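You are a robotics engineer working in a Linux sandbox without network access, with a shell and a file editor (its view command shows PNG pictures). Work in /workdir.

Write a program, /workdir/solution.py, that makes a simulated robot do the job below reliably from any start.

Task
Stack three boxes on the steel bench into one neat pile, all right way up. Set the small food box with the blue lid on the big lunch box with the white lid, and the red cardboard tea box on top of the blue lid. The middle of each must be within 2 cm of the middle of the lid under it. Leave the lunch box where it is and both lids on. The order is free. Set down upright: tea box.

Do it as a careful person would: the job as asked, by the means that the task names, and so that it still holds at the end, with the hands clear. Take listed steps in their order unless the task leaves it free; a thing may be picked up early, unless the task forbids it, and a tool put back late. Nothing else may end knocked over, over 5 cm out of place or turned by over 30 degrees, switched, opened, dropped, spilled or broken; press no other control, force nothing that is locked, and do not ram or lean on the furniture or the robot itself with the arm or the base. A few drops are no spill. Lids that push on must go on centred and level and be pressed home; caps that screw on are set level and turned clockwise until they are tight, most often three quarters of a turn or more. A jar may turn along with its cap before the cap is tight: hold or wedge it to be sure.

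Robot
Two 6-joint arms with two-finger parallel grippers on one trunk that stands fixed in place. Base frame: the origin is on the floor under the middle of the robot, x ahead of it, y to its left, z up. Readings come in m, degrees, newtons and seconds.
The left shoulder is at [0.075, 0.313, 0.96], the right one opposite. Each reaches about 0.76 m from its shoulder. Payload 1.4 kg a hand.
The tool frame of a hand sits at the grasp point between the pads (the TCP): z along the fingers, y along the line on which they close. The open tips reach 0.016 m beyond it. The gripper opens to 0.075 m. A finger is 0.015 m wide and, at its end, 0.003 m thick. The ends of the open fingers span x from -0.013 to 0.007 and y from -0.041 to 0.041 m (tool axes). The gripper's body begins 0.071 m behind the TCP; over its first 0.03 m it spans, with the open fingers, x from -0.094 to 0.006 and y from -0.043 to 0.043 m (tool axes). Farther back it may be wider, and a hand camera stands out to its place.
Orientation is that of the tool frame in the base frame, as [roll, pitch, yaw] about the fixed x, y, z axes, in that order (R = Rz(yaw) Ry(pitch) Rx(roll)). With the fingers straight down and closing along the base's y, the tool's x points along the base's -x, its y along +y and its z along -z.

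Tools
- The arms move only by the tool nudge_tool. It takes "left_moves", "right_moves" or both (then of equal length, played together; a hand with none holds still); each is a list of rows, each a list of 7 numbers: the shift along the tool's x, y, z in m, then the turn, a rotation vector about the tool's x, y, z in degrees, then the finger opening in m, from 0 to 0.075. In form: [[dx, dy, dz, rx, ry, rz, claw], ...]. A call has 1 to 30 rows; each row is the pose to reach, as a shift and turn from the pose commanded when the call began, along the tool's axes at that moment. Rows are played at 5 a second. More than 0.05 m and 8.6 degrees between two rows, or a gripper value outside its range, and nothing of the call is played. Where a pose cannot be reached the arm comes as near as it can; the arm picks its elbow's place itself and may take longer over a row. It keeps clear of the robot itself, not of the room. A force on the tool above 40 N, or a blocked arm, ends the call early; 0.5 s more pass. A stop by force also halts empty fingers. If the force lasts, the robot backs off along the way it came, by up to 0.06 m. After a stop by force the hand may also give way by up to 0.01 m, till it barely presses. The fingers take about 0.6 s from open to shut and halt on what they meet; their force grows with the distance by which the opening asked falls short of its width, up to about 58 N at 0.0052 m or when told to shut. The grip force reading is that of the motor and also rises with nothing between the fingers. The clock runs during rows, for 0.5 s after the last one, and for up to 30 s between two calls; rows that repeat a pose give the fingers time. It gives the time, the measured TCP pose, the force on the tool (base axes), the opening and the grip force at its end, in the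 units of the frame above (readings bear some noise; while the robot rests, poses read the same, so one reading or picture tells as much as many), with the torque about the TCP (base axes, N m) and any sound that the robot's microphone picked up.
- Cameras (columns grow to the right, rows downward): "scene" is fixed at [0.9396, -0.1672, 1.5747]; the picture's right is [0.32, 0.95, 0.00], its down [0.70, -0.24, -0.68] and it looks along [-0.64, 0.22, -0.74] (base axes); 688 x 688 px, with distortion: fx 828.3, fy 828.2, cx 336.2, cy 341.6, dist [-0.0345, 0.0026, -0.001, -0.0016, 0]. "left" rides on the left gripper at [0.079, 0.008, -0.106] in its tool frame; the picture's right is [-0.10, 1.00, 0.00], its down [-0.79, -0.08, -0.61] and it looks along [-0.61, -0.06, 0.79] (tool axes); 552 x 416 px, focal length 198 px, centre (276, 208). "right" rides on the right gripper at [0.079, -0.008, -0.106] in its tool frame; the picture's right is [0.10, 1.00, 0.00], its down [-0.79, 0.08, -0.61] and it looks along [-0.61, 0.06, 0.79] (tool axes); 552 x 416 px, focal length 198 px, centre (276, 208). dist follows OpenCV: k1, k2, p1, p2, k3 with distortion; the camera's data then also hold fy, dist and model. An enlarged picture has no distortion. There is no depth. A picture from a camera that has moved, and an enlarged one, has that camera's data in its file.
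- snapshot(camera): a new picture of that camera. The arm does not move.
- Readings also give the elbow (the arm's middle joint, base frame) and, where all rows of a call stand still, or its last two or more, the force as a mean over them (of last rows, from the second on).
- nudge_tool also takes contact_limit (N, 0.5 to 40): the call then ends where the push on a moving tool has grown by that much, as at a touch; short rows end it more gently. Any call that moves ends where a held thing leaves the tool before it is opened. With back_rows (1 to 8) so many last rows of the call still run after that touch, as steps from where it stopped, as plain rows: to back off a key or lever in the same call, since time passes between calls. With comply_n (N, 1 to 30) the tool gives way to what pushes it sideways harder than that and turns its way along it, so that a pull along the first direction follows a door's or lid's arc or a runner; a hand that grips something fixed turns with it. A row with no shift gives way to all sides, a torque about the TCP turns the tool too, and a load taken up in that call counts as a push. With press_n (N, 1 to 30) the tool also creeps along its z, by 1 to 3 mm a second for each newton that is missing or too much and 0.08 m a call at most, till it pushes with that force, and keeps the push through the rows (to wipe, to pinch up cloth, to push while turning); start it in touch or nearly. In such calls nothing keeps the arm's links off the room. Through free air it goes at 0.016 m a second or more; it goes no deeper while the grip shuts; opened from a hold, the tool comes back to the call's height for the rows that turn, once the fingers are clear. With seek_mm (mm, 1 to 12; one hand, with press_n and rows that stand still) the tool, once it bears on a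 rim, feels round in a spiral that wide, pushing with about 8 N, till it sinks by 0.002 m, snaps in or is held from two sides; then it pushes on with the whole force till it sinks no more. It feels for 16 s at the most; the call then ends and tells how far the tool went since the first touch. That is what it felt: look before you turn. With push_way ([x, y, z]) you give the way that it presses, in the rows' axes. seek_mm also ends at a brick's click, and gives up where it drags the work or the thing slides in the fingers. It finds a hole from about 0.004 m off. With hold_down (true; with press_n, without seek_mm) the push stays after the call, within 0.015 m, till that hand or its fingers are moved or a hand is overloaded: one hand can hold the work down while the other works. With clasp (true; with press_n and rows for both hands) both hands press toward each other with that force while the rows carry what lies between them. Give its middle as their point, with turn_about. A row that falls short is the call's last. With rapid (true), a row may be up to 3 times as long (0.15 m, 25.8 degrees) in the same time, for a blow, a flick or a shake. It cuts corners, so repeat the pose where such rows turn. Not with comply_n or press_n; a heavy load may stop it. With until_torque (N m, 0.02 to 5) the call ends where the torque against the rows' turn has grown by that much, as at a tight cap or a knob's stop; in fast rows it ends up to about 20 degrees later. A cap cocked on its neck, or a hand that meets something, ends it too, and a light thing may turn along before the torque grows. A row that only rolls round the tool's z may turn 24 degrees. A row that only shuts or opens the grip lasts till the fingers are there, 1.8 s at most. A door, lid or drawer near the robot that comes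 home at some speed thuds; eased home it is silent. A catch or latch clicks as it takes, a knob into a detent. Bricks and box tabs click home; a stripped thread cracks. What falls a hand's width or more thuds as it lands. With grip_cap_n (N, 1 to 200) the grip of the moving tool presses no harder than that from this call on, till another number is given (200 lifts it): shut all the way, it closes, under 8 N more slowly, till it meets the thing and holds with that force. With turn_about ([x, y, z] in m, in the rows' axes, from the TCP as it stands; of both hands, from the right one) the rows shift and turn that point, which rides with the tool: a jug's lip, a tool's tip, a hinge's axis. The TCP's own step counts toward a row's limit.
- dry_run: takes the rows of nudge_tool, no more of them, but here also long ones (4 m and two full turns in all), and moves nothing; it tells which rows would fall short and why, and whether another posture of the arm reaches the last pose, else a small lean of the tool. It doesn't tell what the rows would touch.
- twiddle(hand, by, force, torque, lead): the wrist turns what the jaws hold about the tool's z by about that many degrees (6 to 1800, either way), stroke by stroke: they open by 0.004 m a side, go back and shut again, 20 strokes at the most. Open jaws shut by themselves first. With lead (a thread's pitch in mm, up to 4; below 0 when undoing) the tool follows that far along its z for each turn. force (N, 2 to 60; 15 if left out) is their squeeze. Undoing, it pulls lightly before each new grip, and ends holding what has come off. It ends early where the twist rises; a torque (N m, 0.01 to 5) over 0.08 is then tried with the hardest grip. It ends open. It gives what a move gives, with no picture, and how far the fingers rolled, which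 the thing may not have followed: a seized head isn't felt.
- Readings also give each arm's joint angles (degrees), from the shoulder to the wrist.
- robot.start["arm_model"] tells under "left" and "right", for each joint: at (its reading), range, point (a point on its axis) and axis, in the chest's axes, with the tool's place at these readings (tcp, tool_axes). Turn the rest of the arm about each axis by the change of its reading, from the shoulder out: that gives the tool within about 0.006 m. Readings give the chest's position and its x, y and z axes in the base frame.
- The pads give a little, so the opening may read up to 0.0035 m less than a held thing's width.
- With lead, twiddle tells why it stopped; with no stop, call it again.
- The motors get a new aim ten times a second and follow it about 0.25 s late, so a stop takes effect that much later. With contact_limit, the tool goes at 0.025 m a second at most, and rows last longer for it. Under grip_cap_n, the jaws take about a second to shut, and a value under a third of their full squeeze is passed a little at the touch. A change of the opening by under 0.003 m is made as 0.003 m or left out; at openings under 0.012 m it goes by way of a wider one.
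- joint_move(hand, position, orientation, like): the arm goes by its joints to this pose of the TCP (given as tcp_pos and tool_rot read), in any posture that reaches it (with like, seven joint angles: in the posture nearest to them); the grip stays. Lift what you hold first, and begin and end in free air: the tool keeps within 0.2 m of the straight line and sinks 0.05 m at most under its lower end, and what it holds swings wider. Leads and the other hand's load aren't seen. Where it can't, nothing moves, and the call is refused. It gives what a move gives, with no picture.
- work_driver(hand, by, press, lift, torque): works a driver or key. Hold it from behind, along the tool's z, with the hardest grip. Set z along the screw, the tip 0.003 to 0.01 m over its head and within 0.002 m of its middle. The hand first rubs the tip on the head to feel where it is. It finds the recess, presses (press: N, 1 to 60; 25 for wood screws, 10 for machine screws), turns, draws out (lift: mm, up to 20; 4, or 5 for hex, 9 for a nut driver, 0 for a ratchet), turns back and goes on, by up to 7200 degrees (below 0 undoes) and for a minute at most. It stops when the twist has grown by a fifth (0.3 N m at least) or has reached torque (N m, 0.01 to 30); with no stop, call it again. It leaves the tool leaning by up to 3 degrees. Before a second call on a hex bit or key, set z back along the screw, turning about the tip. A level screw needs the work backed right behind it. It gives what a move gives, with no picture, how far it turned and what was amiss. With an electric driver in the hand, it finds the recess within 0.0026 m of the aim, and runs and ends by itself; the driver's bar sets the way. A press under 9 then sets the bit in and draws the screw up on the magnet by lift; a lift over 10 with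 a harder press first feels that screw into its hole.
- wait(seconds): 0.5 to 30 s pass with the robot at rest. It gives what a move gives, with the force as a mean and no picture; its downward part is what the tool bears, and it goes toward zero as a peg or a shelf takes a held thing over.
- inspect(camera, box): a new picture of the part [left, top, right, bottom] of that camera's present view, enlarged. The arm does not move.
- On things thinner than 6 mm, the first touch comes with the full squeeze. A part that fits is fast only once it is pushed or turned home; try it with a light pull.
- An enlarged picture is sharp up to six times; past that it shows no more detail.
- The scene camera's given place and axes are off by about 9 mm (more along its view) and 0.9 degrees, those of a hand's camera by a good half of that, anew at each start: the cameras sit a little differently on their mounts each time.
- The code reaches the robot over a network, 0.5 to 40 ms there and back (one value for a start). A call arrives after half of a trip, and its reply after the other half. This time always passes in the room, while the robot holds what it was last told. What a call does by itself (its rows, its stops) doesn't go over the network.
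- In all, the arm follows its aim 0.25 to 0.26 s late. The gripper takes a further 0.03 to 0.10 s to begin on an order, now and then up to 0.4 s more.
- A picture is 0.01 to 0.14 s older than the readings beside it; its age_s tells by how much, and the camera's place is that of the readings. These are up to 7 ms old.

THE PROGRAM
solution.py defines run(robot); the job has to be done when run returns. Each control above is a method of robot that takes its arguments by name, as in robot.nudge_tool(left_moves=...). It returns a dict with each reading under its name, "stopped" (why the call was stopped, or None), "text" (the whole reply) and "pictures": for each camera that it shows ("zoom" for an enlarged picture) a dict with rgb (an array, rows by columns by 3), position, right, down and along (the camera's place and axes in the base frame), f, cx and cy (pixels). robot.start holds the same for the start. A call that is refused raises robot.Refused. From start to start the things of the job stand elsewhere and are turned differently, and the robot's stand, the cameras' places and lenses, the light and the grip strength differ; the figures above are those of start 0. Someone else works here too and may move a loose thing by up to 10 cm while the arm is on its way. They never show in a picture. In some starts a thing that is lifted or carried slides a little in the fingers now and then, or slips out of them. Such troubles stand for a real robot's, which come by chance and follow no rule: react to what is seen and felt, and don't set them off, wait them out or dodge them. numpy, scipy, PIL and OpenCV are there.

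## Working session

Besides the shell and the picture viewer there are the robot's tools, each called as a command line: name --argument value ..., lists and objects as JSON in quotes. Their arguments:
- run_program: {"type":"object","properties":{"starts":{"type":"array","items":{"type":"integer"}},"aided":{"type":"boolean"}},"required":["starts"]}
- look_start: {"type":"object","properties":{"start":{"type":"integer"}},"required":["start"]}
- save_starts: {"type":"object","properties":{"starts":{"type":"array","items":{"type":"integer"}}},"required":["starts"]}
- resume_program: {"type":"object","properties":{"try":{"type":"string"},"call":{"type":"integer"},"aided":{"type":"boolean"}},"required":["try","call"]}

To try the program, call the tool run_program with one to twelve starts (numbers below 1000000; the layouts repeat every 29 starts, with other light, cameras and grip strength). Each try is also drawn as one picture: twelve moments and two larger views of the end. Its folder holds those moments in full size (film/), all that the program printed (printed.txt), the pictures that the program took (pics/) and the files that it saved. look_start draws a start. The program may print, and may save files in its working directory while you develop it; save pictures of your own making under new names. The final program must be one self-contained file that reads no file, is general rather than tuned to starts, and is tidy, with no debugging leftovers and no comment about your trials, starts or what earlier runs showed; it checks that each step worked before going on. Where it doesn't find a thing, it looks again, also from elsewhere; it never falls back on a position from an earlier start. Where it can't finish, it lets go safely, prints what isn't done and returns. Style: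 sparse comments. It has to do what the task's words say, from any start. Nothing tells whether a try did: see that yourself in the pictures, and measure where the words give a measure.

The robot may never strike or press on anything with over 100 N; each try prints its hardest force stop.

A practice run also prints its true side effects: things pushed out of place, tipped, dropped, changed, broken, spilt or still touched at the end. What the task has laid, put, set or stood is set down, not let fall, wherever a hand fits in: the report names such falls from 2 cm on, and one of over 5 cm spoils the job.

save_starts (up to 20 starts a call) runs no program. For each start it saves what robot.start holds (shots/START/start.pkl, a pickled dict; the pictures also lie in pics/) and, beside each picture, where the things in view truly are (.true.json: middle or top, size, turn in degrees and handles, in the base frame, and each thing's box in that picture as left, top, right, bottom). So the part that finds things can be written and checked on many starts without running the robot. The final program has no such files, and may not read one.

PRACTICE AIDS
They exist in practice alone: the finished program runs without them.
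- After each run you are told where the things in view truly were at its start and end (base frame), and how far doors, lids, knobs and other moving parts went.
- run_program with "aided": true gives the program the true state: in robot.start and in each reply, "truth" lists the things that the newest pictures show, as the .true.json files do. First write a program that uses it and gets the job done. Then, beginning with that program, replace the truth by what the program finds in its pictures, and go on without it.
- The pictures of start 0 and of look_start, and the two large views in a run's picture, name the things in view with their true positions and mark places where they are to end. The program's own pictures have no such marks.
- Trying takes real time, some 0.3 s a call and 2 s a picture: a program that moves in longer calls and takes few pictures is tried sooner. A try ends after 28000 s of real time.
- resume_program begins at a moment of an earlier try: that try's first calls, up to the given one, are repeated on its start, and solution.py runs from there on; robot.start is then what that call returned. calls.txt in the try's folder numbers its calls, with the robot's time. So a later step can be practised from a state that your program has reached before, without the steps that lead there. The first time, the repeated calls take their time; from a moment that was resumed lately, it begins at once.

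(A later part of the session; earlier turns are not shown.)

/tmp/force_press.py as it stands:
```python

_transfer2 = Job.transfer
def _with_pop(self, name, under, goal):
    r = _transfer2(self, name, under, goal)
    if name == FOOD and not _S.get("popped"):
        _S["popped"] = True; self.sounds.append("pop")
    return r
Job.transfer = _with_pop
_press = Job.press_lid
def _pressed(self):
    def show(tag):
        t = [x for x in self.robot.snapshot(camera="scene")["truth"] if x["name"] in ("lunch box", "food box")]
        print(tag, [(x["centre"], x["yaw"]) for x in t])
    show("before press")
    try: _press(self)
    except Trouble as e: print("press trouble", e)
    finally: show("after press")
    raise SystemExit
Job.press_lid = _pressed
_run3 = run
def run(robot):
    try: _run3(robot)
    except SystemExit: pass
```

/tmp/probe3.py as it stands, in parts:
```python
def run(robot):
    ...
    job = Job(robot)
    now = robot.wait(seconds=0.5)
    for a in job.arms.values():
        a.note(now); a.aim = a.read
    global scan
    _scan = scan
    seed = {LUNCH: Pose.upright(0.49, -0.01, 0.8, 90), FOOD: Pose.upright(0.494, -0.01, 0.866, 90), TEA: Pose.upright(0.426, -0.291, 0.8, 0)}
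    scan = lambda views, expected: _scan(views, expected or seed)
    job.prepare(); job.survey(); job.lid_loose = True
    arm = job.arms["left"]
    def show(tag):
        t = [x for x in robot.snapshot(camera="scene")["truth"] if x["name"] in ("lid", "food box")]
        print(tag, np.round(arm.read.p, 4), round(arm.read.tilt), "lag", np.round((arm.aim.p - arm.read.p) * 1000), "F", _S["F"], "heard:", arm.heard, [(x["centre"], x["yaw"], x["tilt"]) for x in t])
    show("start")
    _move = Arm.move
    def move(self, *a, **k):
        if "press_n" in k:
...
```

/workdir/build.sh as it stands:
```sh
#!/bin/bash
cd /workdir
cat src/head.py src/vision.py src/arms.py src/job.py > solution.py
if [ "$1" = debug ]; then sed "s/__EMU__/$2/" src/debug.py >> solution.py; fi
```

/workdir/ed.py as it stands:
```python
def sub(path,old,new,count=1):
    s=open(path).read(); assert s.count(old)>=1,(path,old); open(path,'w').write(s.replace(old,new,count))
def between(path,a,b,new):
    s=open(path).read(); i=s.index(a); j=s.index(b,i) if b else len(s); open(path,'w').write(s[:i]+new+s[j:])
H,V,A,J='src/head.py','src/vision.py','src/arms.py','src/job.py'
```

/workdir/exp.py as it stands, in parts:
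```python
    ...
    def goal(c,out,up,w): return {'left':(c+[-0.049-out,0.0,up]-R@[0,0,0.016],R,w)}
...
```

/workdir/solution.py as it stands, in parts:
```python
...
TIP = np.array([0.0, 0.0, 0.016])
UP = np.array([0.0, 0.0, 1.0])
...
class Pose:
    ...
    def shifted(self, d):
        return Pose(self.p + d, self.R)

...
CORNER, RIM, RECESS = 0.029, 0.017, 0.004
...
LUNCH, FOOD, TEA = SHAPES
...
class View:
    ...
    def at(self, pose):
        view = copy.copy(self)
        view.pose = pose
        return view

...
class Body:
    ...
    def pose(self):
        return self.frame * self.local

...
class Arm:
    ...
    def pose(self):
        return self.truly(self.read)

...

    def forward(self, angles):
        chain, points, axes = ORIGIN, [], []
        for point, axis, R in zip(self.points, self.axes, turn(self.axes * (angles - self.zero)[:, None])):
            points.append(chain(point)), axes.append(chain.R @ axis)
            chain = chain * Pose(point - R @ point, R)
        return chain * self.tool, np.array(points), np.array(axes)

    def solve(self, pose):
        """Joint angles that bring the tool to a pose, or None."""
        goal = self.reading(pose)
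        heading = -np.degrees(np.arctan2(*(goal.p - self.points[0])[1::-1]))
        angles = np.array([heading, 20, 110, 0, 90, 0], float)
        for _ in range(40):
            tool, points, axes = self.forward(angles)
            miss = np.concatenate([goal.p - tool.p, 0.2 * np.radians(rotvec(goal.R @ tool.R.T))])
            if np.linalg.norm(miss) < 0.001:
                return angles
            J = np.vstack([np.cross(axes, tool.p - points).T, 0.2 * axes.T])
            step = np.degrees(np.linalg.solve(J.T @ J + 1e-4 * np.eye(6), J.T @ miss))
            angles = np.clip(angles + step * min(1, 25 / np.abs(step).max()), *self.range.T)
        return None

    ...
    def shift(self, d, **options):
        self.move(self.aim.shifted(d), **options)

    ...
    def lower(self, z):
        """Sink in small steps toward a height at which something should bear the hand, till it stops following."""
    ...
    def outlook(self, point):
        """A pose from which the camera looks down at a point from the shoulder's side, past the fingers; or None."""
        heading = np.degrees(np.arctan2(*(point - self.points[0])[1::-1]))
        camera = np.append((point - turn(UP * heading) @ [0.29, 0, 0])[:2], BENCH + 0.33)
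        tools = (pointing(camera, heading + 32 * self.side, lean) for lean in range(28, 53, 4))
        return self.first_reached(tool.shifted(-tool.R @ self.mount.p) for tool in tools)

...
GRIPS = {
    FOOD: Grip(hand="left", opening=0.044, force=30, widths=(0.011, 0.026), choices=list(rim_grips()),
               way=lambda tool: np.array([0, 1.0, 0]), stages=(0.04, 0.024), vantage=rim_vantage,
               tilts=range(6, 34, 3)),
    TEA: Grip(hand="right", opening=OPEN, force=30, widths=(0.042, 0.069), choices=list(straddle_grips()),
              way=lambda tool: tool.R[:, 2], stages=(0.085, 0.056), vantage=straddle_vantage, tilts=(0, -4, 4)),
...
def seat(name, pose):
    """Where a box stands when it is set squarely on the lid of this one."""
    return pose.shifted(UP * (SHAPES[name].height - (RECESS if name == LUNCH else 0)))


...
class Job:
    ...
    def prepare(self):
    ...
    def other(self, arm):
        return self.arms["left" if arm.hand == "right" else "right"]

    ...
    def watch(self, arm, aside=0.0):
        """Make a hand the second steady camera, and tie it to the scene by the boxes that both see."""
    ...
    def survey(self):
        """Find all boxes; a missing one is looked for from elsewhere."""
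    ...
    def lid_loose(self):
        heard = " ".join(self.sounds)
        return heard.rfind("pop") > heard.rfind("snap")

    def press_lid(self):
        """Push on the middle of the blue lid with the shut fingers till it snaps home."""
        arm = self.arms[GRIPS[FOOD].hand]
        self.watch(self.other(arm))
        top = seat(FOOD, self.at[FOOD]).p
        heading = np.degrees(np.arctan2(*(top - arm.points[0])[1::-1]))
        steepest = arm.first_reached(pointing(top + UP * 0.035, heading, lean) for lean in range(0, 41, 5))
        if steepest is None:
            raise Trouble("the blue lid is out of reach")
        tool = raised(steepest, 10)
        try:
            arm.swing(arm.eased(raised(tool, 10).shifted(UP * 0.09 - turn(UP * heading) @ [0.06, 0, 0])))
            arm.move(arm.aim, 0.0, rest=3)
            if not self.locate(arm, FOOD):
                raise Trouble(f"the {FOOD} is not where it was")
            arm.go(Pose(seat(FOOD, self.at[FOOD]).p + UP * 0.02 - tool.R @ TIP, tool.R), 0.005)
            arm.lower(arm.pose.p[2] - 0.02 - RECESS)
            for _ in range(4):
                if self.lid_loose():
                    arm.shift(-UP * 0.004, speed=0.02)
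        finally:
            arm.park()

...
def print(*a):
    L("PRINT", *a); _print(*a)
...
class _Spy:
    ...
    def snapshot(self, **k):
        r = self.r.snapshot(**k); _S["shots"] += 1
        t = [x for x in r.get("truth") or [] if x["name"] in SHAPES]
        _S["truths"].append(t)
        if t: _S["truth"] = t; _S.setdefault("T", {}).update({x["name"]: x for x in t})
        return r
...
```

```bash
cd /workdir && python - <<'E'
from ed import *
sub(J, "        tool = raised(steepest, 10)\n", "        tool = raised(steepest, 6)\n")
sub(J, '''            arm.lower(arm.pose.p[2] - 0.02 - RECESS)
            for _ in range(4):
                if self.lid_loose():
                    arm.shift(-UP * 0.004, speed=0.02)
''', '''            tip = arm.pose(TIP)
            arm.lower(arm.pose.p[2] - 0.02 - RECESS)
            for _ in range(3):
                if self.lid_loose():
                    arm.shift((tip - arm.pose(TIP)) * [1, 1, 0] - UP * 0.004, speed=0.02)
''')
sub(J, "raised(tool, 10).shifted(UP * 0.09", "raised(tool, 12).shifted(UP * 0.09")
s=open('/tmp/probe2.py').read()
i=s.index('    job.prepare()')
s=s[:i]+'''    job.prepare(); job.survey(); job.sounds.append("pop")
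    arm = job.arms["left"]
    def show(tag):
        t = [x for x in robot.snapshot(camera="scene")["truth"] if x["name"] in ("lid", "food box")]
        print(tag, job.lid_loose(), [(x["centre"], x["yaw"], x["tilt"]) for x in t])
    show("start")
    global raised
    _raised = raised
    raised = lambda tool, angle: _raised(tool, EXTRA if angle == 6 else angle)
    job.press_lid(); show("pressed")
'''
open('/tmp/probe3.py','w').write(s)
E
./build.sh debug; echo "EXTRA = 20" >> solution.py; cat /tmp/probe3.py >> solution.py
```

```text
(no output)
```

resume_program --try "033_start5023" --call 63 --aided true

```text
start 5023: the program ran to its end; ended at 104 s after 37 calls; force stops 0; side effects: none; picture: runs/051_start5023/film.png
truly, at the start (base frame, m): food box middle [0.48, 0.22, 0.83], turned -90.0 degrees; lid middle [0.49, -0.01, 0.861], turned -90.0 degrees; tea box middle [0.426, -0.291, 0.839], turned 0.0 degrees; lid middle [0.48, 0.22, 0.859], turned -90.0 degrees; lunch box middle [0.49, -0.01, 0.831], turned -90.0 degrees; mug middle [0.65, -0.125, 0.847], turned -70.0 degrees
truly, at the end (base frame, m): food box middle [0.494, -0.01, 0.896], turned -90.0 degrees; lid middle [0.49, -0.01, 0.861], turned -90.0 degrees; tea box middle [0.426, -0.291, 0.839], turned 0.0 degrees; lid middle [0.493, -0.01, 0.927], turned -90.0 degrees; lunch box middle [0.49, -0.01, 0.831], turned -90.0 degrees; mug middle [0.65, -0.125, 0.847], turned -70.0 degrees; tumbler middle [0.65, -0.25, 0.846], turned -90.0 degrees; handleless tea cup middle [0.635, -0.335, 0.839], turned -90.0 degrees
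truly, parts that move: toaster cancel button slides from 0 (shut) to 2 (open) mm: -0 at the start, -0 to -0 on the way, -0 at the end; toaster browning dial turns from 0 (shut) to 250 (open) degrees: 100 at the start, 100 to 100 on the way, 100 at the end; top bench unit drawer slides from 0 (shut) to 605 (open) mm: 0 at the start, 0 to 0 on the way, 0 at the end; kettle switch turns from 0 (shut) to 14 (open) degrees: 0 at the start, 0 to 0 on the way, 0 at the end; toaster lever slides from 0 (shut) to 76 (open) mm: -0 at the start, -0 to -0 on the way, -0 at the end
start True [([0.494, -0.01, 0.896], -90.0, 0), ([0.49, -0.01, 0.861], -90.0, 0), ([0.494, -0.01, 0.927], -90.0, 0)]
pressed True [([0.494, -0.01, 0.896], -90.0, 0), ([0.49, -0.01, 0.861], -90.0, 0), ([0.493, -0.01, 0.927], -90.0, 0)]
```

```bash
cd /workdir && grep -av "track\|true" runs/051_start5023/log.txt | cut -c1-170 | tail -16
```

```text
  78.0     search food box q 0.47 [ 0.49  -0.014  0.866] y88.5 t0.0
  78.0 survey lunc [ 0.486 -0.014  0.8  ] y88.9 t0.0 | food [ 0.485 -0.021  0.866] y88.8 t0.0 | tea  [ 0.412 -0.302  0.8  ] y-0.9 t0.0 offsets 7 inf RELERR [-5. -7.  0.] 
  78.0 PRINT start True [([0.494, -0.01, 0.896], -90.0, 0), ([0.49, -0.01, 0.861], -90.0, 0), ([0.494, -0.01, 0.927], -90.0, 0)]
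  78.0 watch right True err [-11.   4.   2.] [-0.2 -3.3  1.4]
  87.9   align True own 0.74 [0.76 0.74 0.68] #1 0.6s
  87.9 locate food box [ 0.485 -0.021  0.866] y88.8 t0.0 True err [ -5.   6. -23.] [ 0.4  6.2 -1.3]
  91.3   go l 1 calls [ 0.475 -0.013  0.964] miss [ 1. -1.  2.] lag [ 1. -1. -2.] w 0.0 F [-3.7, 3.2, -1.2]
  91.3   lower to 0.9396
  93.1     shift [ -0.  -0. -18.] -> [476.1 -14.2 951.9] lag [-0. -0. -8.] F [0.7, 0.7, 1.6] read z 0.9749 tilt 128.2 w 0.0000 T [-0.03, 0.08, -0.02]
  94.2     shift [-0. -0. -6.] -> [476.1 -13.9 946.7] lag [-0. -0. -9.] F [-0.9, 1.3, 1.4] read z 0.9697 tilt 128.1 w 0.0000 T [0.07, 0.11, -0.03]
  95.1     shift [-0. -0. -4.] -> [478.5 -15.8 946.5] lag [ -3.   1. -13.] F [-0.2, 0.2, 2.9] read z 0.9695 tilt 127.1 w 0.0000 T [0.03, 0.08, -0.01]
  96.2     shift [-0. -0. -4.] -> [480.1 -17.7 946.7] lag [ -4.   3. -17.] F [1.1, 0.6, 3.5] read z 0.9697 tilt 126.3 w 0.0000 T [-0.01, 0.08, -0.01]
  97.5     shift [-6.  5. -4.] -> [481.4 -18.3 947. ] lag [-11.   9. -21.] F [4.5, -1.6, 3.8] read z 0.9700 tilt 124.3 w 0.0000 T [0.0, 0.1, -0.01]
  98.8     shift [-7.  6. -4.] -> [475.5 -13.6 946.8] lag [-13.  10. -25.] F [2.6, -2.3, 4.3] read z 0.9698 tilt 123.6 w 0.0000 T [-0.01, 0.11, 0.0]
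 100.0     shift [-1.  1. -4.] -> [475.2 -14.1 946.7] lag [-14.  12. -29.] F [4.4, -3.2, 4.4] read z 0.9697 tilt 122.9 w 0.0000 T [-0.03, 0.08, -0.05]
 103.8 PRINT pressed True [([0.494, -0.01, 0.896], -90.0, 0), ([0.49, -0.01, 0.861], -90.0, 0), ([0.493, -0.01, 0.927], -90.0, 0)]
```

```bash
cd /workdir && python - <<'E'
from ed import *
sub(A, "        heading = -np.degrees(np.arctan2(*(goal.p - self.points[0])[1::-1]))\n        angles = np.array([heading, 20,", "        angles = np.array([-self.heading(goal.p), 20,")
sub(A, "        heading = np.degrees(np.arctan2(*(point - self.points[0])[1::-1]))\n", "        heading = self.heading(point)\n")
sub(A, "    def forward(self, angles):\n", "    def heading(self, point):\n        x, y, _ = point - self.points[0]\n        return np.degrees(np.arctan2(y, x))\n\n    def forward(self, angles):\n")
sub(J, '''        arm = self.arms[GRIPS[FOOD].hand]
        self.watch(self.other(arm))
        top = seat(FOOD, self.at[FOOD]).p
        heading = np.degrees(np.arctan2(*(top - arm.points[0])[1::-1]))
''', '''        top = seat(FOOD, self.at[FOOD]).p
        arm = min(self.arms.values(), key=lambda each: np.linalg.norm(top - each.points[0]))
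        self.watch(self.other(arm))
        heading = arm.heading(top)
''')
sub(J, '''            for _ in range(3):
                if self.lid_loose():''', '''            for _ in range(5):
                if self.lid_loose():''')
E
./build.sh debug; echo "EXTRA = 6" >> solution.py; cat /tmp/probe3.py >> solution.py
```

```text
(no output)
```

resume_program --try "033_start5023" --call 63 --aided true

```text
start 5023: the program ran to its end; ended at 110 s after 44 calls; force stops 0; side effects: none; picture: runs/052_start5023/film.png
truly, at the start (base frame, m): food box middle [0.48, 0.22, 0.83], turned -90.0 degrees; lid middle [0.49, -0.01, 0.861], turned -90.0 degrees; tea box middle [0.426, -0.291, 0.839], turned 0.0 degrees; lid middle [0.48, 0.22, 0.859], turned -90.0 degrees; lunch box middle [0.49, -0.01, 0.831], turned -90.0 degrees; mug middle [0.65, -0.125, 0.847], turned -70.0 degrees
truly, at the end (base frame, m): food box middle [0.491, -0.012, 0.896], turned -90.0 degrees; lid middle [0.49, -0.01, 0.861], turned -90.0 degrees; tea box middle [0.426, -0.291, 0.839], turned 0.0 degrees; lid middle [0.49, -0.013, 0.927], turned -90.0 degrees; lunch box middle [0.49, -0.01, 0.831], turned -90.0 degrees; sponge middle [0.67, 0.315, 0.816]; teaspoon middle [0.69, 0.13, 0.807], turned -10.0 degrees; mug middle [0.71, -0.01, 0.847], turned -120.0 degrees; mug middle [0.65, -0.125, 0.847], turned -70.0 degrees
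truly, parts that move: toaster cancel button slides from 0 (shut) to 2 (open) mm: -0 at the start, -0 to -0 on the way, -0 at the end; toaster browning dial turns from 0 (shut) to 250 (open) degrees: 100 at the start, 100 to 100 on the way, 100 at the end; top bench unit drawer slides from 0 (shut) to 605 (open) mm: 0 at the start, 0 to 0 on the way, 0 at the end; toaster lever slides from 0 (shut) to 76 (open) mm: -0 at the start, -0 to -0 on the way, -0 at the end
start True [([0.494, -0.01, 0.896], -90.0, 0), ([0.49, -0.01, 0.861], -90.0, 0), ([0.494, -0.01, 0.927], -90.0, 0)]
pressed False [([0.491, -0.012, 0.896], -90.0, 0), ([0.49, -0.01, 0.861], -90.0, 0), ([0.49, -0.013, 0.927], -90.0, 0)]
```

```bash
cd /workdir && grep -av "track\|true" runs/052_start5023/log.txt | cut -c1-170 | tail -16; ./build.sh debug; cat /tmp/force_press.py >> solution.py
```

```text
  89.2 watch left True err [ -6.  10. -12.] [-1.5  4.4 -0.3]
  93.1   align True own 0.79 [0.75 0.79 0.  ] #2 0.7s
  93.1 locate food box [ 0.486 -0.021  0.866] y88.8 t0.0 True err [-14.  -5.   5.] [ 1.1 -2.6  0.2]
  96.0   go r 1 calls [ 0.48  -0.027  0.969] miss [-1.  1. -2.] lag [ 0.  1. -3.] w 0.0 F [-6.0, -2.3, -2.4]
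  96.0   lower to 0.9454
  97.7     shift [ -0.  -0. -18.] -> [480.6 -25.4 955.6] lag [-0. -1. -7.] F [1.4, 1.6, 2.7] read z 0.9506 tilt 151.0 w 0.0000 T [-0.05, 0.02, 0.01]
  98.8     shift [-0. -0. -4.] -> [480.1 -26.  949.2] lag [ 0.  0. -5.] F [0.1, 0.7, 1.5] read z 0.9442 tilt 151.3 w 0.0000 T [-0.07, 0.0, 0.0]
  99.9     shift [-0. -0. -4.] -> [481.1 -25.6 948.2] lag [-1. -0. -8.] F [4.2, 2.9, 4.8] read z 0.9432 tilt 150.9 w 0.0000 T [-0.07, 0.07, 0.02]
 100.8     shift [-0. -0. -4.] -> [482.1 -25.  947.8] lag [ -2.  -1. -11.] F [3.3, 1.8, 5.1] read z 0.9428 tilt 150.3 w 0.0000 T [-0.06, 0.05, 0.04]
 101.9     shift [-3. -2. -4.] -> [481.9 -24.9 947.4] lag [ -4.  -3. -15.] F [3.6, 2.2, 5.6] read z 0.9424 tilt 149.4 w 0.0000 T [-0.09, 0.01, 0.02]
 103.0     shift [-3. -2. -4.] -> [481.7 -25.  946.9] lag [ -7.  -5. -19.] F [2.8, 3.2, 6.2] read z 0.9419 tilt 148.3 w 0.0000 T [-0.06, 0.01, -0.03]
 104.2     shift [-3. -2. -4.] -> [481.8 -25.2 946.4] lag [ -9.  -7. -22.] F [3.6, 3.6, 6.9] read z 0.9414 tilt 147.5 w 0.0000 T [-0.04, 0.03, 0.01]
 105.3     shift [-3. -2. -4.] -> [481.9 -25.5 946.1] lag [-12.  -8. -26.] F [3.5, 2.1, 6.6] read z 0.9411 tilt 146.6 w 0.0000 T [-0.12, 0.01, -0.02]
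 106.4     shift [-3. -2. -4.] -> [481.9 -25.7 945.7] lag [-15. -10. -29.] F [1.0, 1.8, 8.2] read z 0.9407 tilt 145.7 w 0.0000 T [-0.07, -0.02, -0.02]
 108.5 TEXT heard: snap ['heard'] snap
 110.2 PRINT pressed False [([0.491, -0.012, 0.896], -90.0, 0), ([0.49, -0.01, 0.861], -90.0, 0), ([0.49, -0.013, 0.927], -90.0, 0)]
```

```bash
cd /workdir && sed -i '/raise SystemExit/d' /tmp/force_press.py && ./build.sh debug && cat /tmp/force_press.py >> solution.py && python -c "import solution"
```

```text
(no output)
```

run_program --starts '[0,12,23,27,17]' --aided true

```text
start 0: the program ran to its end; ended at 178 s after 157 calls; force stops 0; side effects: none; picture: runs/053_start0/film.png
truly, at the start (base frame, m): food box middle [0.48, 0.22, 0.83], turned -90.0 degrees; lid middle [0.49, -0.01, 0.861], turned -90.0 degrees; tea box middle [0.509, -0.169, 0.839], turned 0.0 degrees; lid middle [0.48, 0.22, 0.859], turned -90.0 degrees; lunch box middle [0.49, -0.01, 0.831], turned -90.0 degrees; mug middle [0.65, -0.125, 0.847], turned -70.0 degrees
truly, at the end (base frame, m): food box middle [0.489, -0.015, 0.896], turned -91.0 degrees; lid middle [0.49, -0.01, 0.861], turned -90.0 degrees; tea box middle [0.492, -0.005, 0.973], turned 90.0 degrees; lid middle [0.489, -0.015, 0.925], turned -91.0 degrees
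truly, parts that move: top bench unit drawer slides from 0 (shut) to 605 (open) mm: 0 at the start, 0 to 0 on the way, 0 at the end; kettle switch turns from 0 (shut) to 14 (open) degrees: 0 at the start, 0 to 0 on the way, 0 at the end; toaster browning dial turns from 0 (shut) to 250 (open) degrees: 100 at the start, 100 to 100 on the way, 100 at the end; toaster cancel button slides from 0 (shut) to 2 (open) mm: -0 at the start, -0 to -0 on the way, -0 at the end; toaster lever slides from 0 (shut) to 76 (open) mm: -0 at the start, -0 to -0 on the way, -0 at the end; kettle lid turns from 0 (shut) to 82 (open) degrees: -0 at the start, -0 to -0 on the way, -0 at the end
before press [([0.497, -0.011, 0.896], -90.0), ([0.49, -0.01, 0.831], -90.0)]
after press [([0.49, -0.016, 0.896], -90.0), ([0.49, -0.01, 0.831], -90.0)]
Done: the food box stands on the lunch box, 5 mm from the middle.
Done: the tea box stands on the food box, 11 mm from the middle.
Not done: a lid came loose and has not snapped home again.

start 12: the program ran to its end; ended at 152 s after 143 calls; force stops 0; side effects: none; picture: runs/053_start12/film.png
truly, at the start (base frame, m): food box middle [0.53, 0.27, 0.83], turned -90.0 degrees; lid middle [0.54, 0.04, 0.861], turned -90.0 degrees; tea box middle [0.49, -0.176, 0.839], turned 0.0 degrees; lid middle [0.53, 0.27, 0.859], turned -90.0 degrees; handleless tea cup middle [0.685, -0.285, 0.839], turned -90.0 degrees; tumbler middle [0.7, -0.2, 0.846], turned -90.0 degrees; teapot lid middle [0.72, -0.408, 0.903], turned 80.0 degrees; teapot middle [0.72, -0.41, 0.847], turned 80.0 degrees; lunch box middle [0.54, 0.04, 0.831], turned -90.0 degrees; mug middle [0.7, -0.075, 0.847], turned -70.0 degrees
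truly, at the end (base frame, m): food box middle [0.536, 0.046, 0.896], turned -89.0 degrees; lid middle [0.54, 0.04, 0.861], turned -90.0 degrees; tea box middle [0.536, 0.047, 0.973], turned 86.0 degrees; lid middle [0.536, 0.046, 0.925], turned -89.0 degrees
truly, parts that move: top bench unit drawer slides from 0 (shut) to 605 (open) mm: 0 at the start, 0 to 0 on the way, 0 at the end; second bench unit drawer slides from 0 (shut) to 605 (open) mm: 0 at the start, 0 to 0 on the way, 0 at the end; toaster browning dial turns from 0 (shut) to 250 (open) degrees: 100 at the start, 100 to 100 on the way, 100 at the end; kettle switch turns from 0 (shut) to 14 (open) degrees: 0 at the start, 0 to 0 on the way, 0 at the end; toaster lever slides from 0 (shut) to 76 (open) mm: -0 at the start, -0 to -0 on the way, -0 at the end; kettle lid turns from 0 (shut) to 82 (open) degrees: -0 at the start, -0 to -0 on the way, -0 at the end
before press [([0.543, 0.039, 0.896], -90.0), ([0.54, 0.04, 0.831], -90.0)]
after press [([0.535, 0.044, 0.896], -90.0), ([0.54, 0.04, 0.831], -90.0)]
Done: the food box stands on the lunch box, 8 mm from the middle.
Done: the tea box stands on the food box, 4 mm from the middle.
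Not done: a lid came loose and has not snapped home again.

start 23: the program ran to its end; ended at 161 s after 154 calls; force stops 0; side effects: none; picture: runs/053_start23/film.png
truly, at the start (base frame, m): food box middle [0.48, 0.17, 0.83], turned -90.0 degrees; lid middle [0.49, -0.06, 0.861], turned -90.0 degrees; tea box middle [0.398, -0.254, 0.839], turned 0.0 degrees; lid middle [0.48, 0.17, 0.859], turned -90.0 degrees; lunch box middle [0.49, -0.06, 0.831], turned -90.0 degrees; mug middle [0.65, -0.175, 0.847], turned -70.0 degrees
truly, at the end (base frame, m): food box middle [0.491, -0.056, 0.896], turned -87.0 degrees; lid middle [0.491, -0.06, 0.861], turned -90.0 degrees; tea box middle [0.492, -0.053, 0.973], turned 94.0 degrees; lid middle [0.491, -0.056, 0.925], turned -87.0 degrees
truly, parts that move: toaster cancel button slides from 0 (shut) to 2 (open) mm: -0 at the start, -0 to -0 on the way, -0 at the end; top bench unit drawer slides from 0 (shut) to 605 (open) mm: 0 at the start, 0 to 0 on the way, 0 at the end; second bench unit drawer slides from 0 (shut) to 605 (open) mm: 0 at the start, 0 to 0 on the way, 0 at the end; kettle switch turns from 0 (shut) to 14 (open) degrees: 0 at the start, 0 to 0 on the way, 0 at the end; toaster browning dial turns from 0 (shut) to 250 (open) degrees: 100 at the start, 100 to 100 on the way, 100 at the end; toaster lever slides from 0 (shut) to 76 (open) mm: -0 at the start, -0 to -0 on the way, -0 at the end
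before press [([0.488, -0.059, 0.896], -88.0), ([0.49, -0.06, 0.831], -90.0)]
after press [([0.491, -0.057, 0.896], -88.0), ([0.491, -0.06, 0.831], -90.0)]
Done: the food box stands on the lunch box, 5 mm from the middle.
Done: the tea box stands on the food box, 2 mm from the middle.
Not done: a lid came loose and has not snapped home again.

start 27: the program ran to its end; ended at 160 s after 152 calls; force stops 0; side effects: none; picture: runs/053_start27/film.png
truly, at the start (base frame, m): food box middle [0.43, 0.17, 0.83], turned -90.0 degrees; lid middle [0.44, -0.06, 0.861], turned -90.0 degrees; tea box middle [0.396, -0.387, 0.839], turned 0.0 degrees; lid middle [0.43, 0.17, 0.859], turned -90.0 degrees; lunch box middle [0.44, -0.06, 0.831], turned -90.0 degrees; mug middle [0.6, -0.175, 0.847], turned -70.0 degrees; tumbler middle [0.6, -0.3, 0.846], turned -90.0 degrees; handleless tea cup middle [0.585, -0.385, 0.839], turned -90.0 degrees; mug middle [0.66, -0.06, 0.847], turned -120.0 degrees; sponge middle [0.62, 0.265, 0.816]
truly, at the end (base frame, m): food box middle [0.443, -0.058, 0.896], turned -90.0 degrees; lid middle [0.44, -0.06, 0.861], turned -90.0 degrees; tea box middle [0.445, -0.053, 0.973], turned 91.0 degrees; lid middle [0.443, -0.058, 0.925], turned -90.0 degrees; teapot lid middle [0.62, -0.508, 0.903], turned 80.0 degrees
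truly, parts that move: top bench unit drawer slides from 0 (shut) to 605 (open) mm: 0 at the start, 0 to 0 on the way, 0 at the end; kettle switch turns from 0 (shut) to 14 (open) degrees: 0 at the start, 0 to 0 on the way, 0 at the end; second bench unit drawer slides from 0 (shut) to 605 (open) mm: 0 at the start, 0 to 0 on the way, 0 at the end; toaster browning dial turns from 0 (shut) to 250 (open) degrees: 100 at the start, 100 to 100 on the way, 100 at the end; toaster cancel button slides from 0 (shut) to 2 (open) mm: -0 at the start, -0 to -0 on the way, -0 at the end; toaster lever slides from 0 (shut) to 76 (open) mm: -0 at the start, -0 to -0 on the way, -0 at the end; kettle lid turns from 0 (shut) to 82 (open) degrees: -0 at the start, -0 to -0 on the way, -0 at the end
before press [([0.442, -0.061, 0.896], -89.0), ([0.44, -0.06, 0.831], -90.0)]
after press [([0.443, -0.06, 0.896], -89.0), ([0.44, -0.06, 0.831], -90.0)]
Done: the food box stands on the lunch box, 2 mm from the middle.
Done: the tea box stands on the food box, 7 mm from the middle.
Not done: a lid came loose and has not snapped home again.

start 17: the program ran to its end; ended at 157 s after 146 calls; force stops 0; side effects: none; picture: runs/053_start17/film.png
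truly, at the start (base frame, m): food box middle [0.53, 0.27, 0.83], turned -90.0 degrees; lid middle [0.54, 0.04, 0.861], turned -90.0 degrees; tea box middle [0.452, -0.224, 0.839], turned 0.0 degrees; lid middle [0.53, 0.27, 0.859], turned -90.0 degrees; handleless tea cup middle [0.685, -0.285, 0.839], turned -90.0 degrees; tumbler middle [0.7, -0.2, 0.846], turned -90.0 degrees; teapot lid middle [0.72, -0.408, 0.903], turned 80.0 degrees; teapot middle [0.72, -0.41, 0.847], turned 80.0 degrees; lunch box middle [0.54, 0.04, 0.831], turned -90.0 degrees; mug middle [0.7, -0.075, 0.847], turned -70.0 degrees; toaster cancel button middle [0.8, -0.13, 0.838], slid to -0.0 (shut 0.0, open 0.002)
truly, at the end (base frame, m): food box middle [0.546, 0.036, 0.896], turned -90.0 degrees; lid middle [0.54, 0.04, 0.861], turned -90.0 degrees; tea box middle [0.549, 0.04, 0.973], turned 80.0 degrees; lid middle [0.546, 0.036, 0.925], turned -90.0 degrees
truly, parts that move: toaster cancel button slides from 0 (shut) to 2 (open) mm: -0 at the start, -0 to -0 on the way, -0 at the end; toaster browning dial turns from 0 (shut) to 250 (open) degrees: 100 at the start, 100 to 100 on the way, 100 at the end; top bench unit drawer slides from 0 (shut) to 605 (open) mm: 0 at the start, 0 to 0 on the way, 0 at the end; kettle switch turns from 0 (shut) to 14 (open) degrees: 0 at the start, 0 to 0 on the way, 0 at the end; toaster lever slides from 0 (shut) to 76 (open) mm: -0 at the start, -0 to -0 on the way, -0 at the end; kettle lid turns from 0 (shut) to 82 (open) degrees: -0 at the start, -0 to -0 on the way, -0 at the end
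before press [([0.541, 0.037, 0.896], -90.0), ([0.54, 0.04, 0.831], -90.0)]
after press [([0.545, 0.035, 0.896], -90.0), ([0.54, 0.04, 0.831], -90.0)]
Done: the food box stands on the lunch box, 7 mm from the middle.
Done: the tea box stands on the food box, 2 mm from the middle.
Not done: a lid came loose and has not snapped home again.
```

```bash
cd /workdir && ./build.sh && cp -r src /tmp/src_bak_054 && cp solution.py /tmp/final_054.py && wc -l solution.py && awk 'length>120' solution.py; python -m pyflakes solution.py 2>&1 | head; grep -n "open(\|truth\|pickle\|imwrite\|_S\[\|#" solution.py; python -c "import solution"
```

```text
1243 solution.py
python3.13: No module named pyflakes
114:            # A shaded skirt leaves the edge of the bright top as the only clear one.
343:            # Blur and glare swell or shrink a whole outline, which must not be taken for a change of distance.
709:# choices: (tool pose, the box's pose in the jaws, cost); way and the tool poses are given in the box's own frame.
1114:            # A grip that fades slowly can pry the lid off, so the jaws let go at once.
```

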